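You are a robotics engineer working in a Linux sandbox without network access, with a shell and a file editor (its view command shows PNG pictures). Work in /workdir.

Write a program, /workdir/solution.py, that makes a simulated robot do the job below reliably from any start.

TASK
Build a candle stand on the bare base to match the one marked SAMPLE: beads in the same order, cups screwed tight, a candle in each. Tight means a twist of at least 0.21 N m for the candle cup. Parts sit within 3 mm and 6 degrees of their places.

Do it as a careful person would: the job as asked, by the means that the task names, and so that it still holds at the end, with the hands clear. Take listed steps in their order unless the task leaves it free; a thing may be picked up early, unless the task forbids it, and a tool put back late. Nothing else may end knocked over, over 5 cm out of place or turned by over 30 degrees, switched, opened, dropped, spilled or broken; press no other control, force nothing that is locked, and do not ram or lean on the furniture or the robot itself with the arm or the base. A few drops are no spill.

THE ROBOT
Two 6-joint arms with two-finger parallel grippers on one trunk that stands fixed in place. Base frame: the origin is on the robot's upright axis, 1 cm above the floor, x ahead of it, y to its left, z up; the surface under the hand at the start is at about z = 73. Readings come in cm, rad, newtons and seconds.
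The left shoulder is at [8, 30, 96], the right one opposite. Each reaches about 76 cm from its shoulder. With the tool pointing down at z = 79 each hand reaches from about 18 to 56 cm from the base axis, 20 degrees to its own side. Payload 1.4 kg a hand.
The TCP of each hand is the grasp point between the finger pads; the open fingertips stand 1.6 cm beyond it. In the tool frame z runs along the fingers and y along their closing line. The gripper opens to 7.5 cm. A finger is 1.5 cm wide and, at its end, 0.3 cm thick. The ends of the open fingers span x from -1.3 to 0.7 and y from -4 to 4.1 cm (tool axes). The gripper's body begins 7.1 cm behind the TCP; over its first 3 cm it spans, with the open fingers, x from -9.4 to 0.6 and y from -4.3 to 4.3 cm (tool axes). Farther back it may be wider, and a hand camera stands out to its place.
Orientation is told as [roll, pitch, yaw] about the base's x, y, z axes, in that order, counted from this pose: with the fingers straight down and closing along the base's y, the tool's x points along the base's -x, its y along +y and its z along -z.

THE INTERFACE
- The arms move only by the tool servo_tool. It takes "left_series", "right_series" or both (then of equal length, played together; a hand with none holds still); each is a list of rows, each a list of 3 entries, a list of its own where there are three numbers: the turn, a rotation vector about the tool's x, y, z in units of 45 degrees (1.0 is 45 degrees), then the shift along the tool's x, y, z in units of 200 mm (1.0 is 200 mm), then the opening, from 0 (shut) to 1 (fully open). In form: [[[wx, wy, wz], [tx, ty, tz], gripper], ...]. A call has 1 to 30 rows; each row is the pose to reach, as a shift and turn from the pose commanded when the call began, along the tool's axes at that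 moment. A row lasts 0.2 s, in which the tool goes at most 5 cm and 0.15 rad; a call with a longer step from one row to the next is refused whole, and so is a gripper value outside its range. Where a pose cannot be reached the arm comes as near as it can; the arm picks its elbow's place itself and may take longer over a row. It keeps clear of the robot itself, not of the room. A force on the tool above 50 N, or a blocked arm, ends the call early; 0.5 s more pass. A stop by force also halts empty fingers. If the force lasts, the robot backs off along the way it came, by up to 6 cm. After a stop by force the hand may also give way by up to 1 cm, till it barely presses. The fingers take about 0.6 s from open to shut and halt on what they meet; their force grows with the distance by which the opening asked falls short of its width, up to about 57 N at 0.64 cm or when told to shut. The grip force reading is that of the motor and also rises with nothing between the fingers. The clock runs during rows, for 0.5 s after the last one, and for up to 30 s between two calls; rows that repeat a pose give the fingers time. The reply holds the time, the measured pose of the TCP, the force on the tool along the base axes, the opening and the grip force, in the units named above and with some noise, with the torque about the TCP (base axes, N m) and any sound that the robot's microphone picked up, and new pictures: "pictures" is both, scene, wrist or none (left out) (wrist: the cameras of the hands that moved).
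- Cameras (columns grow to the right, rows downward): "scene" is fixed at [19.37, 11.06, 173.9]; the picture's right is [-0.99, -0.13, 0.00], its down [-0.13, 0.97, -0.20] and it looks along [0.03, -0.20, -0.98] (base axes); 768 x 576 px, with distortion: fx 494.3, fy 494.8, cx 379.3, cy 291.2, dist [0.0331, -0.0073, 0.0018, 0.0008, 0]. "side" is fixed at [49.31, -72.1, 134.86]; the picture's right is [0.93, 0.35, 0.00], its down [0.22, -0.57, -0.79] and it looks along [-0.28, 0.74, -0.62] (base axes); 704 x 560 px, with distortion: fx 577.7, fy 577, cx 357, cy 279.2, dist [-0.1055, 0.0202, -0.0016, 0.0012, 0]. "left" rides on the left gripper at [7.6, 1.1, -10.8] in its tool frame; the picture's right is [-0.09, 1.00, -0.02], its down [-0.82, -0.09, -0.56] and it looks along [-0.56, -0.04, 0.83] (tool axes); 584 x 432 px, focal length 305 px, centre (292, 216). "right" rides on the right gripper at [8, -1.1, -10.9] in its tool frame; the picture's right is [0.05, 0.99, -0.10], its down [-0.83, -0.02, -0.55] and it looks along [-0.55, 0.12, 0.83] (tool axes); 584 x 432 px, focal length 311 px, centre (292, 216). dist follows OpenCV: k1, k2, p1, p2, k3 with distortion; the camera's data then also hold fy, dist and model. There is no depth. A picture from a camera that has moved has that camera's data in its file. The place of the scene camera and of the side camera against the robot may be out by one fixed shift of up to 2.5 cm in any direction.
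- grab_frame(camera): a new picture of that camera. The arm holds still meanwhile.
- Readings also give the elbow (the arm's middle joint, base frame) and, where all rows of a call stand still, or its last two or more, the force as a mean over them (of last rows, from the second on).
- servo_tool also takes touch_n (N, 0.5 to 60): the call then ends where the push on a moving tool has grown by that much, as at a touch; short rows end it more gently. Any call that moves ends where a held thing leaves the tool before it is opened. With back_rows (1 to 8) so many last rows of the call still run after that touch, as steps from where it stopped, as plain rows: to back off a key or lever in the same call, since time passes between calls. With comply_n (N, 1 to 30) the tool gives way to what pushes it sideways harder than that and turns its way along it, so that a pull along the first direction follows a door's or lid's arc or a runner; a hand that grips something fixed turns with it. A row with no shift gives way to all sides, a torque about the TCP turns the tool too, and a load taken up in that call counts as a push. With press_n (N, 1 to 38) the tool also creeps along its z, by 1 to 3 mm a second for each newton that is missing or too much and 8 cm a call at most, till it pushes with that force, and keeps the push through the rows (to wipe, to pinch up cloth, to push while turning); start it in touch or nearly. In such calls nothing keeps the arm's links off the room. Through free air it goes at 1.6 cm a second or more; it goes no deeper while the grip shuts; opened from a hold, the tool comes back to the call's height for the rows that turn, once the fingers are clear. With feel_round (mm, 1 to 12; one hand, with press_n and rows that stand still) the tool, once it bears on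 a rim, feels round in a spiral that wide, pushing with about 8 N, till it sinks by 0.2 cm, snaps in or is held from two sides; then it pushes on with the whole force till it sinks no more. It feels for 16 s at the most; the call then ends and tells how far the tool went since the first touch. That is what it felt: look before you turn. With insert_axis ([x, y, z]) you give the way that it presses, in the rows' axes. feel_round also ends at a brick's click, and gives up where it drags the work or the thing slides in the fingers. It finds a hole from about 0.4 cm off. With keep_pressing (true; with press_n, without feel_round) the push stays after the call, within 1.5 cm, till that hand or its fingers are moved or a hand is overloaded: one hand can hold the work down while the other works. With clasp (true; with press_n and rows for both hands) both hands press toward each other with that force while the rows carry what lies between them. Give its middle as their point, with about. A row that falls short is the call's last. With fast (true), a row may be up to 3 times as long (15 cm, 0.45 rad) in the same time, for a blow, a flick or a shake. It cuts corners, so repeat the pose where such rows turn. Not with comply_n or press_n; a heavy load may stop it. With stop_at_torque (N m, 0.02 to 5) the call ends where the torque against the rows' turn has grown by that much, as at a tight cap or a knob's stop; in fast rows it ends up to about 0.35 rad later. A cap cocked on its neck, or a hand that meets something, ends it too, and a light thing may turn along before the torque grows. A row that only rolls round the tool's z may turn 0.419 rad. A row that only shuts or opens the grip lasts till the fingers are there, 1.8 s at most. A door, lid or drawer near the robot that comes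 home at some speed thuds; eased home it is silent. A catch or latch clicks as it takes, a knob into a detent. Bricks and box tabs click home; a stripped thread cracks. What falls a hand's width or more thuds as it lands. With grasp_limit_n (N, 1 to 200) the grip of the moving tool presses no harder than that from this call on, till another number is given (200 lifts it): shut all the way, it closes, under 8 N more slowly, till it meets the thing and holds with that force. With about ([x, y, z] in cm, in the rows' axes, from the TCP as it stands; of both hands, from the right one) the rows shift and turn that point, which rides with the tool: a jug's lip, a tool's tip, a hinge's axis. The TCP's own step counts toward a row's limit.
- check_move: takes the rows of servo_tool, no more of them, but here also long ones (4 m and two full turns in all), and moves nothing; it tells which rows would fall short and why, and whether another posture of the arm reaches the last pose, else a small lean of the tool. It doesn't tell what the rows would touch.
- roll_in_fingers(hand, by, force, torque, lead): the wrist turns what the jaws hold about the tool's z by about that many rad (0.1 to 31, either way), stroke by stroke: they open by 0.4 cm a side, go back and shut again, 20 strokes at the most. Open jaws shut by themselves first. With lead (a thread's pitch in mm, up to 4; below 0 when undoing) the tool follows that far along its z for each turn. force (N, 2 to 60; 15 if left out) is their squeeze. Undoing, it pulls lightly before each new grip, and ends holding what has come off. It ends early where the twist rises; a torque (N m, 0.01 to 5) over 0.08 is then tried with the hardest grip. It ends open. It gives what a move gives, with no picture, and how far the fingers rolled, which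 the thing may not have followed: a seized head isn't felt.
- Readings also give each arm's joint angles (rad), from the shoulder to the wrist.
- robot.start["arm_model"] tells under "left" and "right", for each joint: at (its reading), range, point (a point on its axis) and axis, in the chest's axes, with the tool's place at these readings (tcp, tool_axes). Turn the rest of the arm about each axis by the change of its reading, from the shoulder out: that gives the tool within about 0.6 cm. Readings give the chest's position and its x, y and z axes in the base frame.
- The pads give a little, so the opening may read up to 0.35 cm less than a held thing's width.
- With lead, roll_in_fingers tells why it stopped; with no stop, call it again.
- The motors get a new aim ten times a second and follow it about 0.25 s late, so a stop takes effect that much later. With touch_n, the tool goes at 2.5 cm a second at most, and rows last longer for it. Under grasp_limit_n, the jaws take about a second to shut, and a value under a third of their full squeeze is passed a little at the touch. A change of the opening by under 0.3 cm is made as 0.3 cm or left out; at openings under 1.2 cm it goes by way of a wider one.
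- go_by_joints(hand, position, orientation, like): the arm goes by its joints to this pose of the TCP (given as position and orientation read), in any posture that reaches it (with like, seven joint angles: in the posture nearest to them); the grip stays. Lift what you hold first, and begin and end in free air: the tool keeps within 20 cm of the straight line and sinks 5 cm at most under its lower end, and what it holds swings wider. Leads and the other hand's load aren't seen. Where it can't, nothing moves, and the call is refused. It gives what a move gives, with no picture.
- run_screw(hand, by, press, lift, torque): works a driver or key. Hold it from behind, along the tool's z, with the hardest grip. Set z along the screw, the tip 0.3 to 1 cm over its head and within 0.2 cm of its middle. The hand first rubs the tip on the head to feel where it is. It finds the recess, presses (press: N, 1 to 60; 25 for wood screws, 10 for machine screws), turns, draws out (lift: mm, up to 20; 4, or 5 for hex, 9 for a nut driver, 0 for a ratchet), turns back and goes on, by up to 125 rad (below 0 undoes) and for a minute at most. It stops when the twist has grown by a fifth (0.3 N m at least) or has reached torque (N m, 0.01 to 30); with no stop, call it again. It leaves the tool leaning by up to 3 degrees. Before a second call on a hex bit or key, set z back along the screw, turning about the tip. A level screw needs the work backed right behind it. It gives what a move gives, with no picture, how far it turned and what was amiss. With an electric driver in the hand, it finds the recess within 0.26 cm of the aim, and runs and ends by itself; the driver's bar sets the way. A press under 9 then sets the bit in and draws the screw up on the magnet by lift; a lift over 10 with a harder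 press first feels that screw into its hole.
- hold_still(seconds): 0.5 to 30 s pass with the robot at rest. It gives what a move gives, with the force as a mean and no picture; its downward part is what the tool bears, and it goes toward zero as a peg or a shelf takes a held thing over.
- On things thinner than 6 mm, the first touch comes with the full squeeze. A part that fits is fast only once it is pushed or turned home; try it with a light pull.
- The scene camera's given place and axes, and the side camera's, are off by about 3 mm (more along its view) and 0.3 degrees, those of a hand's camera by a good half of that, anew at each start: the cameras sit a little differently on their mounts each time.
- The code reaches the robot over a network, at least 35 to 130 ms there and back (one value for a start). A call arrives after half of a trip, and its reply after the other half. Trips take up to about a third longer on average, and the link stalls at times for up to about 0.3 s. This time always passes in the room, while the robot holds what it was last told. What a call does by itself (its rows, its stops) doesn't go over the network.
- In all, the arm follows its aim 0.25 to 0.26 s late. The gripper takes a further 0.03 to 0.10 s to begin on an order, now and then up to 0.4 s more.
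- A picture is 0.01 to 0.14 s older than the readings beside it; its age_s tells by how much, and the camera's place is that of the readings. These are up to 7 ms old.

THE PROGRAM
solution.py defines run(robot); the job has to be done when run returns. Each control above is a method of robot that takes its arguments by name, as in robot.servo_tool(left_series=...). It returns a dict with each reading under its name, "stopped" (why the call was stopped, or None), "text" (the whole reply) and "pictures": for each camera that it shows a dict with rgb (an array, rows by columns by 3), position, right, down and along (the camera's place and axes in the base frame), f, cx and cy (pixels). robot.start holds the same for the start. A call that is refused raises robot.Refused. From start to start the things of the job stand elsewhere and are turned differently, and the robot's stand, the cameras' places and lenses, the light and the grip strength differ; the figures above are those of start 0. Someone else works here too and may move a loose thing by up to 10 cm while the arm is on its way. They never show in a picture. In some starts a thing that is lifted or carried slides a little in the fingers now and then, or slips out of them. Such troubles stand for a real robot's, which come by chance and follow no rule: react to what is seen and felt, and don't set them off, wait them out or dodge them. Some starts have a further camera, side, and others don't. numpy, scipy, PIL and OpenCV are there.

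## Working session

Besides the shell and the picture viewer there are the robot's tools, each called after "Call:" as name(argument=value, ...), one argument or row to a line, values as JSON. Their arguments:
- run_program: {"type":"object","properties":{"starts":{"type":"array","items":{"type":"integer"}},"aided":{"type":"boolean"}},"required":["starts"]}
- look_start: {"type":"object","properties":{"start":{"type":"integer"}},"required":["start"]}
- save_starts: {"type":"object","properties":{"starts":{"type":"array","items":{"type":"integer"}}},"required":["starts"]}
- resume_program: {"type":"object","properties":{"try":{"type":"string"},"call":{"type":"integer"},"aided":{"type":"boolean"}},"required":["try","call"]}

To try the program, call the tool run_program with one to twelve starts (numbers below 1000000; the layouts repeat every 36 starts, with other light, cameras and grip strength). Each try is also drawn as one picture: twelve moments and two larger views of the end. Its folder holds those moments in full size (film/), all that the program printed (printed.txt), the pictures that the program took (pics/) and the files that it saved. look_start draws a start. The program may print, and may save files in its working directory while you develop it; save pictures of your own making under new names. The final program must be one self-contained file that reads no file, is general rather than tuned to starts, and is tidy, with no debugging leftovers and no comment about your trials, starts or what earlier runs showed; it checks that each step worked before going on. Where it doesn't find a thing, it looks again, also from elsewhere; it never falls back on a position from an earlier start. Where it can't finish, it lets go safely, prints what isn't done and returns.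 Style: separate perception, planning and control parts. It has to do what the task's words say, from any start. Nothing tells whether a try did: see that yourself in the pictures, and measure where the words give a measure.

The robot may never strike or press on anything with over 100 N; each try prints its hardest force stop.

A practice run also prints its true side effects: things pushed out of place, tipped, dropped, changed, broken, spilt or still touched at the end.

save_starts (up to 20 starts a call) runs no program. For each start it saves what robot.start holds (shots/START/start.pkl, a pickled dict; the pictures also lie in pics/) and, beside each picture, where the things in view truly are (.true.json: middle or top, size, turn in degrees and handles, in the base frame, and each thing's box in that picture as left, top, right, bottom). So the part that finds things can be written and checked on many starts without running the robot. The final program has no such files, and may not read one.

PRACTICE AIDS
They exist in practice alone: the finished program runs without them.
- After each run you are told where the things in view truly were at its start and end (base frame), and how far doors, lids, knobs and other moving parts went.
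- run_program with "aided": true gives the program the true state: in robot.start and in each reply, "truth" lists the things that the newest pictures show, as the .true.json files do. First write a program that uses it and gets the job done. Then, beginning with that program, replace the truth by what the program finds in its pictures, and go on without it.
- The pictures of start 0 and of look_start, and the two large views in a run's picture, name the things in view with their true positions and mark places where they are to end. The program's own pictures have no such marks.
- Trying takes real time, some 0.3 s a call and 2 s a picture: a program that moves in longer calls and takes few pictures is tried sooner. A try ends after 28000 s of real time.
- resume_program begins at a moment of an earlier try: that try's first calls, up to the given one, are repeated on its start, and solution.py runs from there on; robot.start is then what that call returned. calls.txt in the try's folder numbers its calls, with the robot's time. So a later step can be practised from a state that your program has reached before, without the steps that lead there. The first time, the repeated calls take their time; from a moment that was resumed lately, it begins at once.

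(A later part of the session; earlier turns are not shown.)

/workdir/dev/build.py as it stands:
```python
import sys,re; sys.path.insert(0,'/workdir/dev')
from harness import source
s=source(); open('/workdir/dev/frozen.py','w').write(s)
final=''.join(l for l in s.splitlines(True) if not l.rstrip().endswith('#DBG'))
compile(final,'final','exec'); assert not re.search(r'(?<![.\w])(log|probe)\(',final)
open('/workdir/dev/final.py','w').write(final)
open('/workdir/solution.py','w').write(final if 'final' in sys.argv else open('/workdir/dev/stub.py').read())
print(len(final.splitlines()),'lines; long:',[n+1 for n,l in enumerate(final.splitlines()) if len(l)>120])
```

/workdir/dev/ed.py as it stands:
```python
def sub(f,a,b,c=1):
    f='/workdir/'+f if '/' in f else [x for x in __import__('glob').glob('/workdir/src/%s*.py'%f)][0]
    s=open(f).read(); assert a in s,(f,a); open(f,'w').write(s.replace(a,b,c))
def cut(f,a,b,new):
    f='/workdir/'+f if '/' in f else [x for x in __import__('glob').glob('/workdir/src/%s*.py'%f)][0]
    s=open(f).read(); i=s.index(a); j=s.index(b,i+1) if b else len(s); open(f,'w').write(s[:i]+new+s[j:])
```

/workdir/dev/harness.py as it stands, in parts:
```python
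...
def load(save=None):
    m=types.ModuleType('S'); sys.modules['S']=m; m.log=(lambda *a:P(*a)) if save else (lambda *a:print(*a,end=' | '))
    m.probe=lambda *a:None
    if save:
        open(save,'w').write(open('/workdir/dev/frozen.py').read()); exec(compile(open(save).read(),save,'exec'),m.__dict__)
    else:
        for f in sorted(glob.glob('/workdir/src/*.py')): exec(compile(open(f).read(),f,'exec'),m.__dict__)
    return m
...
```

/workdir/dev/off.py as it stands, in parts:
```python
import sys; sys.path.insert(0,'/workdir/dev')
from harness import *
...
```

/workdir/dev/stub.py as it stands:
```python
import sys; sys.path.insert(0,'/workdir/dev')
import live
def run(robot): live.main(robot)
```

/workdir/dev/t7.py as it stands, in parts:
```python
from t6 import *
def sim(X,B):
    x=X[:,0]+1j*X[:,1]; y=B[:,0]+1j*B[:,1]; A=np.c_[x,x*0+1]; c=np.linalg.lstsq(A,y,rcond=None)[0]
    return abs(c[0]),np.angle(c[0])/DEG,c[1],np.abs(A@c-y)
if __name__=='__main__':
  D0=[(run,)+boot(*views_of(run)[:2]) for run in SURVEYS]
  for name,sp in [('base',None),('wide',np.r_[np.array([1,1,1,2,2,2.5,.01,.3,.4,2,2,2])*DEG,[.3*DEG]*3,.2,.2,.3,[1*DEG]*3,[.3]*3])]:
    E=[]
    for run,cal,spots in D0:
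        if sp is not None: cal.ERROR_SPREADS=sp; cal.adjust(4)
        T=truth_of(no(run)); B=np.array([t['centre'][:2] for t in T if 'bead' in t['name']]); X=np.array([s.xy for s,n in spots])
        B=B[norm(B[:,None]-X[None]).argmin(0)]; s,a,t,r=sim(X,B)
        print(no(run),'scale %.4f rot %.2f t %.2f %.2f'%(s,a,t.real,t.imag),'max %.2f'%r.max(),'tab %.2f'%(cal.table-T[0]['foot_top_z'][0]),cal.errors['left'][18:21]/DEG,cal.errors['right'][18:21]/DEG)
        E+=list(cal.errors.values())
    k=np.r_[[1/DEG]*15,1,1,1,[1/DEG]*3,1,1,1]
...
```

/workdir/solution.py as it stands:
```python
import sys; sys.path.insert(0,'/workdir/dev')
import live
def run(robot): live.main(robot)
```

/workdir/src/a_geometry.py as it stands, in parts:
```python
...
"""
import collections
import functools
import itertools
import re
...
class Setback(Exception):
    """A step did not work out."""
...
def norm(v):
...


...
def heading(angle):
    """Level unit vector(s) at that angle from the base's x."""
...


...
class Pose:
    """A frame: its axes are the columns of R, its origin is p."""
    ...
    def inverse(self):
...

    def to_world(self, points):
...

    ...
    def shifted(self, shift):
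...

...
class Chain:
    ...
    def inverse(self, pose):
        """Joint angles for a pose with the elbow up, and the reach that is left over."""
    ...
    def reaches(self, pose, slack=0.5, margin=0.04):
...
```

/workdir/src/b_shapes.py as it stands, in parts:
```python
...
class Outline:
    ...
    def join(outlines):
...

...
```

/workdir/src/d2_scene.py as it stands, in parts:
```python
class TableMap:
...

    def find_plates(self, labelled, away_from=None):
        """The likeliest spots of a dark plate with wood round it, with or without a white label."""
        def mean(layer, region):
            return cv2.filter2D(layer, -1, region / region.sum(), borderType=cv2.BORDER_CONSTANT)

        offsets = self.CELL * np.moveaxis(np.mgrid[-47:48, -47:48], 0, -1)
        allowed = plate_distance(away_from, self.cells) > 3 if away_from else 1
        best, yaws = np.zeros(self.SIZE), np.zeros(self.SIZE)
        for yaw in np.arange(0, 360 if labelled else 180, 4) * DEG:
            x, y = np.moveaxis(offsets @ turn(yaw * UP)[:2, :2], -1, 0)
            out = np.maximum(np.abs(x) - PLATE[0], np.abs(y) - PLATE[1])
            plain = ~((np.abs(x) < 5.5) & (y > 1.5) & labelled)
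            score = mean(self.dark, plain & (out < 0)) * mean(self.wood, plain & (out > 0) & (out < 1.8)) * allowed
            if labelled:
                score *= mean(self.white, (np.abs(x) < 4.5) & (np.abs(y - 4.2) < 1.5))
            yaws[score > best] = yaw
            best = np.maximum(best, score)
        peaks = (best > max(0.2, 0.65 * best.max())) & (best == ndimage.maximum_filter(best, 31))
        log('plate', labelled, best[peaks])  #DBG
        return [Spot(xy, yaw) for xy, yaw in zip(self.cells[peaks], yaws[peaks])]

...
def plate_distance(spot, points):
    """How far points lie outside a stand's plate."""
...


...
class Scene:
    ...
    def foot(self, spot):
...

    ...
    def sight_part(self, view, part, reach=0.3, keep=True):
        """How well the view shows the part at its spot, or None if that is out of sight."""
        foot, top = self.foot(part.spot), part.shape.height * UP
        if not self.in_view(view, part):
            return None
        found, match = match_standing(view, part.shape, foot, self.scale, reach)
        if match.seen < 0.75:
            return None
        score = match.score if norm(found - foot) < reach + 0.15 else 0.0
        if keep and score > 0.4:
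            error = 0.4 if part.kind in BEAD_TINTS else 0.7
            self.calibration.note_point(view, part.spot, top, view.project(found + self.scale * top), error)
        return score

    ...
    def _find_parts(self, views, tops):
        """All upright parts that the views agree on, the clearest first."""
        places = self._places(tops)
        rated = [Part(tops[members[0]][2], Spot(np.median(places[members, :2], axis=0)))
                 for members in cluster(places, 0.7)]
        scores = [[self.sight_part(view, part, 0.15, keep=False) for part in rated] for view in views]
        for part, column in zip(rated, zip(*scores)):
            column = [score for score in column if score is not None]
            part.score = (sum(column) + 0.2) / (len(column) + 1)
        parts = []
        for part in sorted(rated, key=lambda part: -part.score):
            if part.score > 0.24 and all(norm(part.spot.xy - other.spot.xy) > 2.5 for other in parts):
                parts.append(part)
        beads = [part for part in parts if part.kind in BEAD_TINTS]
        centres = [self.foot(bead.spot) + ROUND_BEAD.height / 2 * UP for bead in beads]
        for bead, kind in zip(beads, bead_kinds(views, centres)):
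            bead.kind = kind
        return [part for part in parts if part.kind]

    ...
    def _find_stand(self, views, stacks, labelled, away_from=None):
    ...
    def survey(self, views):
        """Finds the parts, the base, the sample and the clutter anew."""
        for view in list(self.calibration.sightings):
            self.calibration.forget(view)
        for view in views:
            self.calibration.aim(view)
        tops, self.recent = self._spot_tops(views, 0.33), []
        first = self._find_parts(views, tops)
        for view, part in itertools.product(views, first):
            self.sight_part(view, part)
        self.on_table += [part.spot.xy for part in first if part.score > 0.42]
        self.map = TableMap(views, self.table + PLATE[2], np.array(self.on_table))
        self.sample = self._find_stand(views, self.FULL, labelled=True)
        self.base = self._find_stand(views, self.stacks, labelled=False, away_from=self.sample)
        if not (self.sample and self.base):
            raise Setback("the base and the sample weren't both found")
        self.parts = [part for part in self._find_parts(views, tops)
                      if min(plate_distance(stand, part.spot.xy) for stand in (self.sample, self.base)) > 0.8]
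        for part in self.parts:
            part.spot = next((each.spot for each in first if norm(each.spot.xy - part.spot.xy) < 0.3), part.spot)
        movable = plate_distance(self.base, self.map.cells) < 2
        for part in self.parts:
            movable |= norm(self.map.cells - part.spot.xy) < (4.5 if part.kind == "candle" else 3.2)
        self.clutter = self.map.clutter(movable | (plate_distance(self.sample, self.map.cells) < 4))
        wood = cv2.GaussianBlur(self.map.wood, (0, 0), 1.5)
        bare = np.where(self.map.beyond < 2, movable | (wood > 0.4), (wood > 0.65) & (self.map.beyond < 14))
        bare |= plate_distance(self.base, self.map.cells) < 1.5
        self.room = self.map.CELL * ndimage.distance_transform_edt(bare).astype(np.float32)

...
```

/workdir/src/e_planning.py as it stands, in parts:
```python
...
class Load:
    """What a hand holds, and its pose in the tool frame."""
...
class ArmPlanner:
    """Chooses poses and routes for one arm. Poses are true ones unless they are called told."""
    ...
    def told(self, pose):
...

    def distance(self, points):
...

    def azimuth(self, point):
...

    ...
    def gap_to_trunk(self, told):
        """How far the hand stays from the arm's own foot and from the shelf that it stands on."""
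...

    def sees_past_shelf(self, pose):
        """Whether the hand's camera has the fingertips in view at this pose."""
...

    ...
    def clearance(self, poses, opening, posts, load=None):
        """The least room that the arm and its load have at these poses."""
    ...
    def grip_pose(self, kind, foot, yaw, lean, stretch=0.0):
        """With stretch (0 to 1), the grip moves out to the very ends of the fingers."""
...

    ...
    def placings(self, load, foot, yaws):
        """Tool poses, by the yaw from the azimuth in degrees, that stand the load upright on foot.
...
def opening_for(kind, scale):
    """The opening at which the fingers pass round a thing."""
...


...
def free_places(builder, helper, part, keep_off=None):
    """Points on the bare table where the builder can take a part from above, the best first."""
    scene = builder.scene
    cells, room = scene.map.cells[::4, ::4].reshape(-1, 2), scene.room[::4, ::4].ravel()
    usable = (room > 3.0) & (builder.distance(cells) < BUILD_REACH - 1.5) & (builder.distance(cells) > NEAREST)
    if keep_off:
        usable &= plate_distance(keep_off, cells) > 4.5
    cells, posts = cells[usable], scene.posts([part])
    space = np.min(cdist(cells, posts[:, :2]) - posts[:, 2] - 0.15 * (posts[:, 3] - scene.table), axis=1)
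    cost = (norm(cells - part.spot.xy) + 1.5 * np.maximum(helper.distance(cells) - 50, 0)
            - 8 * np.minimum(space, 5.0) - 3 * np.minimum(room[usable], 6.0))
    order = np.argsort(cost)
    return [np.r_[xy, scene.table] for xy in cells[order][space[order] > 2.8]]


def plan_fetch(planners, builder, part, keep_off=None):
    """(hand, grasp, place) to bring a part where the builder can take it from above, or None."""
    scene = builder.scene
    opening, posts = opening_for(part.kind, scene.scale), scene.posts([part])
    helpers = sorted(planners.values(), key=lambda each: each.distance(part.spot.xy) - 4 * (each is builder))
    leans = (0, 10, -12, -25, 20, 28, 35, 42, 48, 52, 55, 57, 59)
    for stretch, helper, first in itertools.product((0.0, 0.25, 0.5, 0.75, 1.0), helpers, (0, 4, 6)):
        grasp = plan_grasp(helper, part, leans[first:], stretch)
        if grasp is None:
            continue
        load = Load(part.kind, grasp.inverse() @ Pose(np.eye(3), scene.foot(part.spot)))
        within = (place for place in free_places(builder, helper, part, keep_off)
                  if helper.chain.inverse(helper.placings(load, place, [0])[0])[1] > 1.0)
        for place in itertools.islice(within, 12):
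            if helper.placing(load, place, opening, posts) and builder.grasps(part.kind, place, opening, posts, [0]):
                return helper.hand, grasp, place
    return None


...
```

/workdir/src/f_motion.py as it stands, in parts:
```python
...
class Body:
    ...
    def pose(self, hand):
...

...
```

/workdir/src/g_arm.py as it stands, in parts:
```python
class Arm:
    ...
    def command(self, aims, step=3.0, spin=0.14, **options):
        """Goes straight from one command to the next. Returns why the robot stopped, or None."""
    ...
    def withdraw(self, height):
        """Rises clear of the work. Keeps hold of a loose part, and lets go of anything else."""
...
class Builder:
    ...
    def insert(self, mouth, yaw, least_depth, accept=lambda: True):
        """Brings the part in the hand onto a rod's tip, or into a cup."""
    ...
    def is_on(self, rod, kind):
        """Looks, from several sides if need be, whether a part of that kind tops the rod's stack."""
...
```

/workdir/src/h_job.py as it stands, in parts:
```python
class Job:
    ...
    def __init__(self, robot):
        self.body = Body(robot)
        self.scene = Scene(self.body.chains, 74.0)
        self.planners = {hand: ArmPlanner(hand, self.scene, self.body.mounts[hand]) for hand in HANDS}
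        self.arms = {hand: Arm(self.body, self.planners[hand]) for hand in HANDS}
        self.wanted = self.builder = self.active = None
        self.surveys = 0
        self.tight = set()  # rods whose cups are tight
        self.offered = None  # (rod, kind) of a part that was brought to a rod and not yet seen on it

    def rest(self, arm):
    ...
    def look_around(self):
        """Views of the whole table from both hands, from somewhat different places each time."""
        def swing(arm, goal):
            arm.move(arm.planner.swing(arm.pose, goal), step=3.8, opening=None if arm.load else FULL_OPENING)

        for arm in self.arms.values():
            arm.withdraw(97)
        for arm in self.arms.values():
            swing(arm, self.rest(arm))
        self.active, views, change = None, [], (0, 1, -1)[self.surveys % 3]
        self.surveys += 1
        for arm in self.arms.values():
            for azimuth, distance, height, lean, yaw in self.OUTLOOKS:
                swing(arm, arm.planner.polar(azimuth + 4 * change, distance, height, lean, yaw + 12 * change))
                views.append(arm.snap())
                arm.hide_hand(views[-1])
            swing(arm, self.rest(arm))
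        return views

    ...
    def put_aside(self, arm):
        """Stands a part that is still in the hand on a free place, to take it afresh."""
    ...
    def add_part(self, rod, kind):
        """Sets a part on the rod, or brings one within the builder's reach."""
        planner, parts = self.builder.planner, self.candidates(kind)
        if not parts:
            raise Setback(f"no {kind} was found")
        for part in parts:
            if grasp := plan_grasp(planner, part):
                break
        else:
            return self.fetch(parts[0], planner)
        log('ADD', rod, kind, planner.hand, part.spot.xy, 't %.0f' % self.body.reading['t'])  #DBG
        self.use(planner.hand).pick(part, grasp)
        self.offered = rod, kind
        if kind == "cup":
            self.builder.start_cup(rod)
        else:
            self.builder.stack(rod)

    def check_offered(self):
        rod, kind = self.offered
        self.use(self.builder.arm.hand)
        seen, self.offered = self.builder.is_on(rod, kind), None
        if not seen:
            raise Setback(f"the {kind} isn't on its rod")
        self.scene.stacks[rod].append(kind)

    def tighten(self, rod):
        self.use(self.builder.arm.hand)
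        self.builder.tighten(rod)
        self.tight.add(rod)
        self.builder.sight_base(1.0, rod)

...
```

View /workdir/view/a.png

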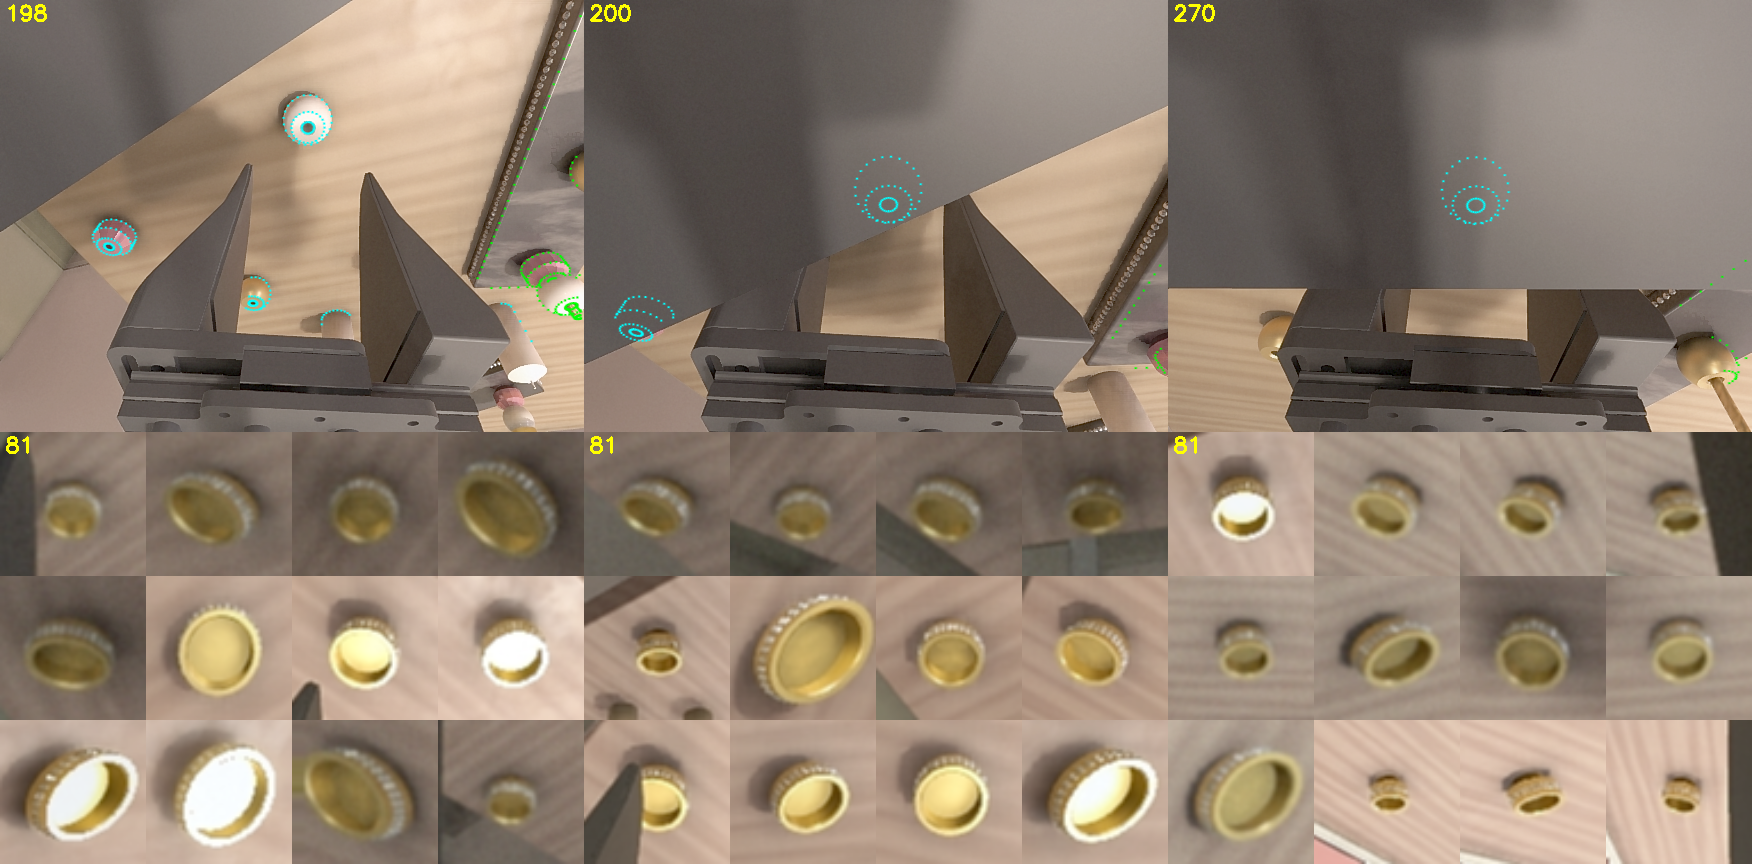

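```bash
cd /workdir && cat > /tmp/e.py <<'EOF'
import sys; sys.path.insert(0,'/workdir/dev')
from ed import *
sub('d2','''        score = match.score if norm(found - foot) < reach + 0.15 else 0.0''','''        score = match.score if norm(found - foot) < reach + max(0.15, 0.008 * norm(view.pose.p - foot)) else 0.0''')
cut('d2','''        self.sample = self._find_stand(views, self.FULL''','''        for part in self.parts:
            part.spot = next(''','''        sample = self._find_stand(views, self.FULL, labelled=True)
        base = self._find_stand(views, self.stacks, labelled=False, away_from=sample)
        if not (sample and base):
            raise Setback("the base and the sample weren't both found")
        self.sample, self.base = sample, base
        self.parts = [part for part in self._find_parts(views, tops)
                      if (part.score > 0.42 or self.map.wood_round(part.spot.xy) > 0.4)
                      and min(plate_distance(stand, part.spot.xy) for stand in (sample, base)) > 0.8]
''')
sub('d2','''    def find_plates(self''','''    def wood_round(self, point):
        return np.mean(self.at(self.wood, point + 3.5 * heading(np.arange(24) * 15 * DEG)[:, :2]))

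    def find_plates(self''')
sub('h_','''        self.offered = None  # (rod, kind) of a part that was brought to a rod and not yet seen on it
''','''        self.offered = None  # (rod, kind, surveys so far) of a part on its way to a rod, till it is seen there
''')
sub('h_','self.offered = rod, kind\n','self.offered = rod, kind, self.surveys\n')
cut('h_','    def check_offered(','    def tighten(','''    def check_offered(self):
        rod, kind, surveys = self.offered
        self.use(self.builder.arm.hand)
        seen, self.offered = self.builder.is_on(rod, kind), None
        if seen:
            self.scene.stacks[rod].append(kind)
        elif surveys == self.surveys:
            raise Setback(f"the {kind} isn't on its rod")

''')
sub('h_','''        for arm in self.arms.values():
            arm.withdraw(97)
        for arm in self.arms.values():
            arm.command([arm.aim(pose)''','''        for arm in self.arms.values():
            arm.withdraw(97)
            if arm.load:
                with contextlib.suppress(Setback):
                    self.put_aside(arm)
                arm.withdraw(97)
        for arm in self.arms.values():
            arm.command([arm.aim(pose)''')
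sub('a_','import collections\n','import collections\nimport contextlib\n')
EOF
python3 /tmp/e.py
grep -h "TEXT" runs/01[78]*/out.txt | grep -i short | cut -c1-330 | head -5; cat dev/t13.py
cat > dev/t45.py <<'EOF'
from t7 import *
sc,V,_=pickle.load(open('/tmp/sc018_start101.pkl','rb'))
pl=ArmPlanner('left',sc,V[0].mount)
for lean in (40,50,55,59):
    g=pl.grip_pose('pearl',np.array([70,20,sc.table]),0,lean*DEG); ld=Load('pearl',g.inverse()@Pose(np.eye(3),np.array([70,20,sc.table])))
    P=pl.placings(ld,np.array([50,20,sc.table]),[0])[0]
    print(lean,np.min(g.to_world(pl.body[:,:3])[:,2]-pl.body[:,3])-sc.table,np.min(P.to_world(pl.body[:,:3])[:,2]-pl.body[:,3])-sc.table)
EOF
python3 dev/t45.py
```

```text
  #608 TEXT ["left hand out of reach, approached as far as the arm can: row 27 (row 27: the arm would meet the robot's body; short by 0.0 cm and 0.07 rad)"]
  #609 TEXT ["left hand out of reach, approached as far as the arm can: row 1 (row 1: the arm would meet the robot's body; short by 1.0 cm and 0.0 rad)"]
  #621 TEXT ["left hand out of reach, approached as far as the arm can: row 28 (row 28: the arm would meet the robot's body; short by 0.1 cm and 0.087 rad)"]
  #632 TEXT ["left hand out of reach, approached as far as the arm can: row 28 (row 28: the arm would meet the robot's body; short by 0.1 cm and 0.14 rad)"]
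  #450 TEXT ['left hand out of reach, approached as far as the arm can: row 15 (row 15: joint 4 at its end (1 is at the shoulder); short by 1.2 cm and 0.017 rad)']
from off import *
ims=[]
for r in SURVEYS:
    sc,V,s=pickle.load(open('/tmp/sc%s.pkl'%r[5:],'rb')); t=time.time()
    pl={h:ArmPlanner(h,sc,[v for v in V if v.hand==h][0].mount) for h in HANDS}
    im=np.dstack([np.clip(sc.room*40,0,120)+sc.map.wood*60]*3).astype(np.uint8)
    ix=lambda p:tuple(np.round(sc.map.index(p))[::-1].astype(int))
    for p in sc.posts(): cv2.circle(im,ix(p),int(p[2]/.3),(0,int(min(255,40+10*(p[3]-sc.table))),255),1)
    sites=base_sites(pl); t1=time.time()-t
    for k,(bu,site) in enumerate(sites[:10]):
        mv=True if site is sc.base else plan_base_move(pl,site)
        if mv: break
    out='%d %s site#%d/%d %s blocked %d'%(no(r),bu.hand,k,len(sites),mv if mv in(True,None) else '%s lean %.0f'%(mv[0],np.arccos(-mv[1].R[2,2])/DEG),sum(plate_distance(site,p.spot.xy)<3.3 for p in sc.parts))
    sc.base=site
    cv2.polylines(im,[np.array([ix(p) for p in sc.on_stand(site,plate_outline().points)])],True,(0,255,0),1)
    for p in sorted(sc.parts,key=lambda p:(p.kind in('cup','candle'),bu.distance(p.spot.xy))):
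        if not plan_grasp(bu,p):
            f=plan_fetch(pl,bu,p)
            if f is None: out+=' [FAIL %s %.1f]'%(p.kind,min(q.distance(p.spot.xy) for q in pl.values())); continue
            out+=' %s%.0f'%(f[0][0],np.arccos(min(1,-f[1].R[2,2]))/DEG); cv2.arrowedLine(im,ix(p.spot.xy),ix(f[2]),(255,255,0),1,tipLength=.05); p.spot=Spot(f[2][:2])
        if p.kind in BEAD_TINTS: sc.parts.remove(p)
    print(out,'%.0fs %.0fs'%(t1,time.time()-t)); ims.append(im[::-1,::-1].copy())
mont(ims[:12],'view/a.png',4,1,[no(r) for r in SURVEYS])
40 3.5791885067575038 3.5791885067575038
50 1.0195672090141557 1.0195672090141557
55 -0.2819474542242659 0.01866556919739537
59 -1.3245648559514507 0.08355600149629083
```

```bash
cd /workdir && sed -i 's/^for r in SURVEYS:/for r in SURVEYS[int(sys.argv[1])::2]:/; s/^mont(ims.*//' dev/t13.py && (python3 -u dev/t9.py 0 > /tmp/a.txt 2>&1 &  python3 -u dev/t9.py 1 > /tmp/b.txt 2>&1; wait); cat /tmp/a.txt /tmp/b.txt | awk '{print $3,$5,$7,$9,$11,$13,$15,$23,$24,$25,$26,$27,$28}'
```

```text
0 14 0.71 0.58 0.52 0.63 0.62 cp/mpcm/cp []    
37 14 0.70 0.47 0.38 0.57 0.48 cp/mpcm/cp []    
41 14 0.69 0.52 0.49 0.58 0.47 cp/mpcm/cp ['cup[ 91. -20.] 0.26', 'cup[
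44 14 0.74 0.52 0.53 0.52 0.60 cp/mpcm/cp []    
48 14 0.75 0.56 0.49 0.54 0.56 cp/mpcm/cp []    
54 13 0.67 0.48 0.47 0.61 0.56 cp/mpcm/cp []    
59 14 0.77 0.55 0.44 0.35 0.48 cp/mpcm/cp []    
41 14 0.69 0.50 0.49 0.59 0.51 cp/mpcm/cp ['cup[ 89. -31.] 0.27', 'cup[
73 14 0.74 0.58 0.45 0.58 0.55 cp/mpcm/cp ['candle[84. 37.] 0.26']  
75 14 0.66 0.59 0.56 0.57 0.59 cp/mpcm/cp ['cup[ 81. -23.] 0.25', 'cup[84.
101 14 0.70 0.46 0.50 0.56 0.58 cp/mpcm/cp []    
111 14 0.65 0.53 0.52 0.55 0.59 cp/mpcm/cp ['candle[72. 34.] 0.26']  
77 14 0.74 0.54 0.54 0.54 0.57 cp/mpcm/cp ['cup[87. 19.] 0.26', 'candle[74. 29.]
81 14 0.68 0.51 0.47 0.50 0.57 cp/mpcm/cp []    
84 14 0.66 0.52 0.48 0.59 0.55 cp/mpcm/cp []    
86 14 0.72 0.53 0.38 0.41 0.52 cp/mpcm/cp []    
2 14 0.68 0.48 0.39 0.57 0.63 cp/mpcm/cp []    
39 14 0.67 0.53 0.52 0.52 0.56 cp/mpcm/cp ['candle[82. -3.] 0.26']  
42 14 0.71 0.49 0.55 0.41 0.54 cp/mpcm/cp []    
47 14 0.71 0.53 0.52 0.44 0.58 cp/mpcm/cp []    
50 14 0.74 0.50 0.41 0.52 0.51 cp/mpcm/cp ['candle[92. 42.] 0.26']  
57 14 0.68 0.46 0.45 0.54 0.58 cp/mpcm/cp []    
65 14 0.71 0.50 0.54 0.49 0.51 cp/mpcm/cp []    
48 14 0.75 0.54 0.52 0.54 0.56 cp/mpcm/cp []    
74 14 0.67 0.45 0.40 0.51 0.51 cp/mpcm/cp []    
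78 14 0.71 0.53 0.54 0.42 0.52 cp/mpcm/cp ['candle[62. 49.] 0.27', 'cup[83. 9.]
109 14 0.74 0.59 0.53 0.62 0.57 cp/mpcm/cp ['candle[69. 46.] 0.26', 'cup[66. 33.]
114 14 0.71 0.46 0.50 0.42 0.55 cp/mpcm/cp ['candle[84. 22.] 0.24']  
79 14 0.69 0.53 0.48 0.56 0.53 cp/mpcm/cp []    
82 14 0.71 0.53 0.49 0.51 0.59 cp/mpcm/cp []    
85 14 0.67 0.59 0.56 0.57 0.56 cp/mpcm/cp []    
93 14 0.71 0.58 0.50 0.61 0.62 cp/mpcm/cp ['cup[ 89. -36.] 0.24'] 
```

```bash
cd /workdir && (python3 -u dev/t13.py 0 > /tmp/a2.txt 2>&1 &  python3 -u dev/t13.py 1 > /tmp/b2.txt 2>&1; wait); cat /tmp/a2.txt /tmp/b2.txt
```

```text
0 right site#0/5143 True blocked 0 r20 l0 l0 r25 l0 l20 1s 5s
37 left site#0/2116 left lean 20 blocked 1 [FAIL crystal 35.0] l28 r0 r0 l42 r35 1s 11s
41 left site#0/1778 left lean 42 blocked 0 l25 r0 r0 r0 r0 r42 [FAIL cup 78.6] [FAIL cup 85.3] [FAIL cup 77.9] 1s 4s
44 left site#0/4188 left lean 0 blocked 0 l35 l28 l20 r0 r28 r0 1s 3s
48 left site#0/733 left lean 35 blocked 1 [FAIL pearl 39.8] l28 r0 r35 r0 r0 r0 r28 1s 12s
54 right site#0/2605 right lean 20 blocked 0 l0 l0 l0 l0 l0 r28 l0 l28 l35 1s 3s
59 left site#0/2308 left lean 20 blocked 0 r20 r35 r20 l42 r28 1s 3s
41 left site#0/1750 left lean 42 blocked 0 l25 r0 r0 r0 r0 l55 r42 [FAIL candle 84.9] [FAIL cup 84.0] [FAIL cup 75.4] [FAIL cup 82.6] 1s 6s
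73 left site#0/2428 left lean 20 blocked 1 [FAIL crystal 35.0] l28 r0 r0 l42 r35 [FAIL candle 78.1] 1s 12s
75 left site#0/2022 left lean 28 blocked 0 r0 r0 r0 [FAIL cup 76.3] r28 [FAIL cup 80.7] [FAIL cup 75.2] [FAIL cup 82.1] 1s 5s
101 left site#0/2857 left lean 0 blocked 0 r0 r55 r0 l35 1s 3s
111 left site#0/2198 left lean 28 blocked 0 r0 r0 l59 r0 r28 1s 3s
77 left site#0/1649 left lean 42 blocked 0 l25 r0 r0 r0 r0 l55 r42 [FAIL cup 81.3] 1s 3s
81 left site#0/3088 left lean 0 blocked 0 l25 r35 r0 r0 r0 r28 1s 3s
84 left site#0/1306 left lean 35 blocked 0 l28 r0 r35 r0 r0 r28 1s 2s
86 left site#0/2559 left lean 0 blocked 0 l28 r20 r0 l28 l57 1s 4s
2 left site#0/4223 left lean 0 blocked 0 l12 l12 r0 r0 l35 1s 3s
39 left site#0/1316 left lean 28 blocked 1 [FAIL pearl 26.8] r0 r0 r0 r28 [FAIL candle 80.7] 1s 10s
42 left site#0/2164 left lean 0 blocked 0 l20 l35 l52 1s 2s
47 left site#0/1023 right lean 28 blocked 0 l28 r0 r0 r0 r0 r0 1s 3s
50 left site#0/1369 left lean 0 blocked 0 l28 r20 r0 l35 l57 [FAIL candle 86.8] 1s 4s
57 left site#0/885 right lean 35 blocked 1 [FAIL pearl 40.2] r0 l28 r0 r0 l35 r0 r20 r48 1s 11s
65 left site#0/1784 left lean 0 blocked 0 r0 r55 r0 l35 1s 4s
48 left site#0/881 left lean 35 blocked 1 [FAIL pearl 39.7] l28 r0 r35 r0 r0 r28 1s 11s
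74 left site#0/4632 left lean 0 blocked 0 [FAIL crystal 21.6] l12 r0 r0 l35 1s 8s
78 left site#0/3636 left lean 0 blocked 0 l20 l35 l52 l42 [FAIL cup 79.5] 1s 3s
109 left site#0/3262 left lean 20 blocked 1 [FAIL crystal 35.0] l28 r0 r0 l42 l42 l42 r35 1s 12s
114 left site#0/4514 left lean 0 blocked 0 l20 l35 r48 [FAIL candle 78.0] 1s 3s
79 left site#0/5931 True blocked 0 r12 r0 r0 r0 1s 3s
82 right site#0/3891 True blocked 1 l0 l0 l0 l0 l0 r20 r28 1s 3s
85 right site#0/3095 True blocked 0 l12 l0 l48 r12 l0 l42 1s 3s
93 left site#0/1204 left lean 48 blocked 0 r0 l28 r0 r0 l35 r0 r0 r48 [FAIL cup 83.3] 1s 4s
```

```bash
cd /workdir && python3 - <<'EOF'
import sys; sys.path.insert(0,'/workdir/dev')
from ed import *
sub('d2','if part.score > 0.24 and all(','if part.score > 0.285 and all(')
EOF
cat > dev/t46.py <<'EOF'
from t7 import *
for r in ('017_start74','009_start2'):
    sc,V,_=pickle.load(open('/tmp/sc%s.pkl'%r,'rb'))
    pl={h:ArmPlanner(h,sc,[v for v in V if v.hand==h][0].mount) for h in HANDS}
    p=min(sc.parts,key=lambda p:pl['left'].distance(p.spot.xy)); q=pl['left']
    print(r,p.kind,p.spot.xy,[(o.kind,o.spot.xy-p.spot.xy) for o in sc.parts if 0<norm(o.spot.xy-p.spot.xy)<10], plate_distance(sc.base,p.spot.xy))
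    posts=sc.posts([p]); op=opening_for(p.kind,sc.scale); foot=sc.foot(p.spot)
    for lean in (10,0,-12,-25):
        row=[]
        for yaw in range(-105,106,15):
            pose=q.grip_pose(p.kind,foot,q.azimuth(foot)+yaw*DEG,lean*DEG); told=q.told(pose)
            row.append('%s%s%s%s%5.1f'%('J' if not q.chain.reaches(told,.7) else '.','j' if not q.chain.reaches(told.shifted(2*UP),.5) else '.','T' if q.gap_to_trunk(told)<.8 else '.','S' if not q.sees_past_shelf(pose) else '.',q.clearance([pose,pose.shifted(2.5*UP)],op,posts)))
        print(lean,' '.join(row))
EOF
python3 dev/t46.py; grep -h "FETCH\|SETBACK\|LEFT" runs/017_start74/out.txt
```

```text
017_start74 crystal [22.24 44.22] [] 28.229834145075724
10 ..T.  7.8 ..T.  7.8 ..TS  7.8 ..TS  7.7 ..TS  7.8 ..TS  7.8 ..TS  7.8 ..TS  7.8 ..TS  7.8 ..T.  7.4 ..T.  7.6 ..T.  7.8 ..T.  7.8 ..T.  7.8 ..T.  7.8
0 ..T.  5.9 ..T.  6.5 ..T.  6.3 ..TS  5.8 ..TS  6.2 ..TS  7.7 ..TS  7.8 ..TS  7.8 ..T.  7.8 ..T.  7.8 ..T.  7.8 ..T.  7.8 ..T.  7.8 ..T.  7.8 ..T.  7.8
-12 ....  3.5 ....  4.2 ....  3.9 ....  3.3 ....  4.3 ....  6.0 ....  6.0 ....  6.0 ....  6.0 ....  6.0 ..T.  6.0 ..T.  6.0 ..T.  6.0 ..T.  6.0 ..T.  6.0
-25 ....  1.4 ....  2.4 ....  2.1 ....  1.2 ....  3.2 ....  3.7 ....  3.7 ....  3.7 ....  3.7 ....  3.7 ..T.  3.7 ..T.  3.7 ..T.  3.7 ..T.  3.7 ..T.  3.7
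009_start2 crystal [22.14 44.07] [] 28.180944174548607
10 ..T.  6.6 ..TS  7.6 ..TS  7.8 ..TS  7.7 ..TS  7.8 ..TS  7.8 ..TS  7.8 ..TS  7.1 ..T.  6.5 ..T.  6.5 ..T.  7.1 ..T.  7.8 ..T.  7.8 ..T.  7.7 ..T.  7.8
0 ..T.  5.9 ..T.  6.5 ..TS  6.3 ..TS  5.7 ..TS  6.1 ..TS  7.7 ..TS  7.8 ..TS  7.8 ..T.  7.8 ..T.  7.8 ..T.  7.8 ..T.  7.8 ..T.  7.8 ..T.  7.8 ..T.  7.8
-12 ....  3.5 ....  4.1 ....  3.9 ....  3.3 ....  4.3 ....  6.0 ....  6.0 ....  6.0 ....  6.0 ....  6.0 ..T.  6.0 ..T.  6.0 ..T.  6.0 ..T.  6.0 ..T.  6.0
-25 ....  1.4 ....  2.4 ....  2.1 ....  1.2 ....  3.1 ....  3.7 ....  3.7 ....  3.7 ....  3.7 ....  3.7 ..T.  3.7 ..T.  3.7 ..T.  3.7 ..T.  3.7 ..T.  3.7
FETCH crystal left [22.65 44.14] [23.6  42.2  74.27] lean 12
FETCH pearl right [49.93 -8.98] [36.8  -3.4  74.41] lean 0
FETCH crystal left [59.39 33.65] [47.6  36.2  74.16] lean 12
FETCH candle right [ 47.65 -15.4 ] [36.8  -3.4  74.29] lean 0
FETCH candle left [60.19 -2.42] [40.4   1.4  74.26] lean 35
LEFT []
```

```bash
cd /workdir && python3 - <<'EOF'
import sys; sys.path.insert(0,'/workdir/dev')
from ed import *
sub('e_','''    if keep_off:
        usable &=''','''    usable &= cells[:, 0] > builder.chain.shelf[0] + 6.5
    if keep_off:
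        usable &=''')
sub('e_','itertools.islice(within, 12)','itertools.islice(within, 0, 60, 3)')
EOF
(python3 -u dev/t13.py 0 > /tmp/a2.txt 2>&1 &  python3 -u dev/t13.py 1 > /tmp/b2.txt 2>&1; wait); cat /tmp/a2.txt /tmp/b2.txt | grep "blocked 0" | grep -E "FAIL [a-z]+ [1-6]"; python3 dev/build.py final
```

```text
2086 lines; long: [1046, 1093, 1276, 1643, 1832, 1850]
```

Call:
run_program(
  starts=[151,154],
)

```text
start 151: the program ran to its end; ended at 1095 s after 656 calls; force stops 0; side effects: none; picture: runs/019_start151/film.png
truly, at the start (base frame, cm): bare stand base middle [32.4, 4.5, 80.2], turned -27.0 degrees; crystal bead middle [22.6, -25.1, 75.9], turned -69.0 degrees; pearl bead middle [31.4, 17.9, 75.9], turned -25.0 degrees; wax candle middle [35.7, -8.3, 78.1], turned -111.0 degrees; metal bead middle [33.0, -19.9, 75.9], turned 148.0 degrees; pearl bead middle [22.0, -8.5, 75.9], turned 177.0 degrees; crystal bead middle [29.3, 41.9, 75.9], turned 116.0 degrees; metal bead middle [49.2, 4.7, 75.9], turned -165.0 degrees; wax candle middle [47.4, -3.1, 78.1], turned 134.0 degrees; crystal bead middle [35.3, 24.7, 75.9], turned 58.0 degrees; pearl bead middle [44.2, 22.7, 75.9], turned 175.0 degrees; wax candle middle [41.0, -16.2, 78.1], turned -24.0 degrees; candle cup middle [45.4, 30.2, 76.2], turned -56.0 degrees; candle cup middle [34.4, 33.6, 76.2], turned -17.0 degrees; candle cup middle [54.1, 10.4, 76.2], turned 89.0 degrees; sample candle stand middle [59.6, -13.6, 83.7], turned -78.0 degrees
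truly, at the end (base frame, cm): bare stand base middle [32.7, 4.3, 80.2], turned -28.0 degrees; crystal bead middle [32.7, 4.3, 81.8], turned 12.0 degrees; pearl bead middle [40.0, 0.4, 79.7], turned -41.0 degrees; wax candle middle [40.1, 0.4, 85.2], turned -53.0 degrees; metal bead middle [32.7, 4.2, 83.8], turned -65.0 degrees; pearl bead middle [32.6, 4.2, 79.7], turned -152.0 degrees; crystal bead middle [40.1, 0.3, 77.6], turned 61.0 degrees; metal bead middle [32.8, 4.3, 77.6], turned 120.0 degrees; wax candle middle [25.3, 8.1, 85.2], turned 19.0 degrees; crystal bead middle [25.3, 8.1, 77.6], turned -27.0 degrees; pearl bead middle [25.3, 8.2, 79.7], turned 90.0 degrees; wax candle middle [32.7, 4.3, 89.3], turned -54.0 degrees; candle cup middle [25.3, 8.1, 82.0], turned 149.0 degrees; candle cup middle [40.1, 0.4, 82.0], turned -169.0 degrees; candle cup middle [32.7, 4.3, 86.2], turned 28.0 degrees; earring box middle [45.7, 53.6, 75.8], turned -50.0 degrees
truly, parts that move: pink mailer right inner wall turns from 90 (shut) to 0 (open) degrees: 0 at the start, 0 to 0 on the way, 0 at the end
Done: the stand matches the sample.

start 154: the program ran to its end; ended at 1683 s after 960 calls; force stops 0; side effects: cs candle1 was dropped, not set down; picture: runs/019_start154/film.png
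truly, at the start (base frame, cm): bare stand base middle [37.5, -16.3, 79.2], turned -173.0 degrees; crystal bead middle [40.4, 11.7, 74.7], turned -154.0 degrees; pearl bead middle [50.6, -30.9, 74.7], turned 65.0 degrees; wax candle middle [60.6, -32.4, 77.0], turned -43.0 degrees; metal bead middle [48.8, -1.7, 74.7], turned -96.0 degrees; pearl bead middle [48.8, 15.8, 74.7], turned -163.0 degrees; crystal bead middle [40.5, 29.9, 74.7], turned 62.0 degrees; metal bead middle [34.9, 24.0, 74.7], turned -145.0 degrees; wax candle middle [56.9, -21.6, 77.0], turned -54.0 degrees; crystal bead middle [31.6, 10.8, 74.7], turned 97.0 degrees; pearl bead middle [25.8, 21.4, 74.7], turned -154.0 degrees; wax candle middle [32.2, -23.8, 77.0], turned 150.0 degrees; candle cup middle [40.4, 3.3, 75.0], turned -123.0 degrees; candle cup middle [61.7, -12.4, 75.0], turned -180.0 degrees; candle cup middle [41.0, -2.1, 75.0], turned -61.0 degrees; earring box middle [40.7, 41.7, 74.5], turned -146.0 degrees
truly, at the end (base frame, cm): bare stand base middle [45.9, -13.9, 79.2], turned 147.0 degrees; crystal bead middle [53.2, -18.6, 76.5], turned 117.0 degrees; wax candle middle [66.0, -29.3, 77.0], turned -20.0 degrees; metal bead middle [45.9, -13.8, 76.5], turned -70.0 degrees; pearl bead middle [45.9, -13.9, 78.6], turned 106.0 degrees; crystal bead middle [45.9, -14.0, 80.8], turned -55.0 degrees; metal bead middle [45.9, -13.9, 82.9], turned 110.0 degrees; wax candle middle [30.9, -6.0, 75.1], turned 65.0 degrees; crystal bead middle [38.7, -9.3, 76.5], turned 89.0 degrees; pearl bead middle [53.2, -18.6, 78.6], turned 136.0 degrees; wax candle middle [38.7, -9.3, 84.3], turned 157.0 degrees; candle cup middle [53.2, -18.6, 81.0], turned 19.0 degrees; candle cup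 middle [45.9, -13.9, 85.3], turned 59.0 degrees; candle cup middle [38.7, -9.3, 81.0], turned 42.0 degrees; earring box middle [40.7, 41.7, 74.5], turned -146.0 degrees; pink mailer front wall middle [37.1, 60.6, 73.8], turned to 0.0 degrees (shut 90.0, open 0.0)
truly, parts that move: pink mailer front wall turns from 90 (shut) to 0 (open) degrees: 0 at the start, 0 to 0 on the way, 0 at the end; pink mailer left front ear turns from 90 (shut) to 0 (open) degrees: -0 at the start, -0 to -0 on the way, -0 at the end; pink mailer right front ear turns from 90 (shut) to 0 (open) degrees: -0 at the start, -0 to -0 on the way, -0 at the end
Looking again: the candle is not where it was.
Looking again: the candle isn't on its rod.
Looking again: the candle is not where it was.
Looking again: the candle is not where it was.
Looking again: the candle is not where it was.
Not done: candle (rod 3), candle (rod 2).
```

View /workdir/runs/019_start154/film.png

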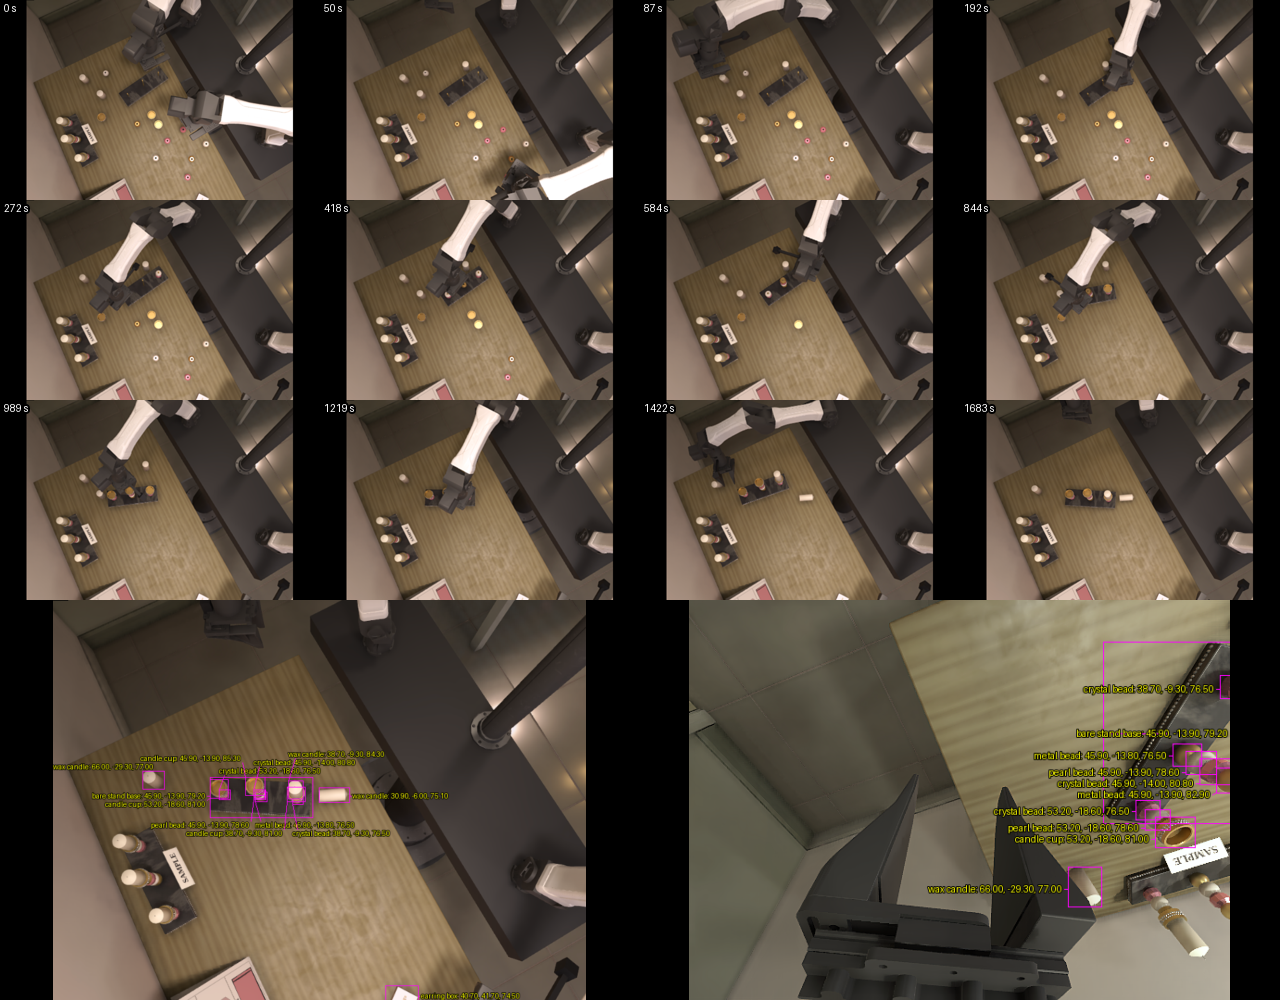

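```bash
cd /workdir && ls runs/019_start154 | head; ls runs/019_start154/pics | wc -l; sed -n '600,700p' runs/019_start154/calls.txt | cut -c1-150
```

```text
calls.txt
film
film.png
pics
printed.txt
solution.py
644
600 1036.3 s servo_tool
601 1036.4 s grab_frame
602 1041.8 s servo_tool
603 1041.9 s grab_frame
604 1044.4 s servo_tool
605 1044.6 s grab_frame
606 1046.9 s servo_tool
607 1047.0 s grab_frame
608 1049.2 s servo_tool
609 1050.0 s servo_tool
610 1050.1 s grab_frame
611 1053.0 s servo_tool
612 1053.2 s grab_frame
613 1055.7 s servo_tool
614 1057.7 s servo_tool
615 1059.7 s servo_tool
616 1059.8 s grab_frame
617 1062.2 s servo_tool
618 1064.2 s servo_tool
619 1064.3 s grab_frame
620 1066.1 s servo_tool
621 1066.2 s grab_frame
622 1067.4 s servo_tool
623 1069.0 s servo_tool
624 1070.4 s servo_tool
625 1070.5 s grab_frame
626 1075.8 s servo_tool
627 1075.9 s grab_frame
628 1077.1 s servo_tool
629 1079.5 s servo_tool
630 1080.8 s servo_tool
631 1085.0 s servo_tool
632 1088.8 s servo_tool
633 1088.9 s grab_frame
634 1093.2 s servo_tool
635 1093.2 s grab_frame
636 1097.9 s servo_tool
637 1098.0 s grab_frame
638 1100.0 s servo_tool
639 1100.1 s grab_frame
640 1102.9 s servo_tool
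641 1103.0 s grab_frame
642 1105.6 s servo_tool
643 1105.7 s grab_frame
644 1107.9 s servo_tool
645 1108.0 s grab_frame
646 1109.8 s servo_tool
647 1109.9 s grab_frame
648 1111.8 s servo_tool
649 1111.8 s grab_frame
650 1113.5 s servo_tool
651 1113.5 s grab_frame
652 1116.0 s servo_tool
653 1116.0 s grab_frame
654 1118.7 s servo_tool
655 1118.8 s grab_frame
656 1120.8 s servo_tool
657 1120.9 s grab_frame
658 1122.3 s servo_tool
659 1122.4 s grab_frame
660 1125.0 s servo_tool
661 1125.1 s grab_frame
662 1128.1 s servo_tool
663 1132.0 s servo_tool
664 1132.0 s grab_frame
665 1136.3 s servo_tool
666 1136.4 s grab_frame
667 1141.0 s servo_tool
668 1141.1 s grab_frame
669 1143.1 s servo_tool
670 1143.2 s grab_frame
671 1146.0 s servo_tool
672 1146.1 s grab_frame
673 1148.6 s servo_tool
674 1148.6 s grab_frame
675 1150.9 s servo_tool
676 1151.0 s grab_frame
677 1153.0 s servo_tool
678 1153.0 s grab_frame
679 1154.9 s servo_tool
680 1155.0 s grab_frame
681 1156.6 s servo_tool
682 1156.7 s grab_frame
683 1159.2 s servo_tool
684 1159.3 s grab_frame
685 1161.9 s servo_tool
686 1162.0 s grab_frame
687 1164.1 s servo_tool
688 1164.2 s grab_frame
689 1165.6 s servo_tool
690 1165.7 s grab_frame
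691 1168.3 s servo_tool
692 1168.4 s grab_frame
693 1171.5 s servo_tool
694 1200.5 s servo_tool
695 1200.6 s grab_frame
696 1203.1 s servo_tool
697 1205.1 s servo_tool
698 1205.2 s grab_frame
699 1207.1 s servo_tool
700 1208.0 s servo_tool
```

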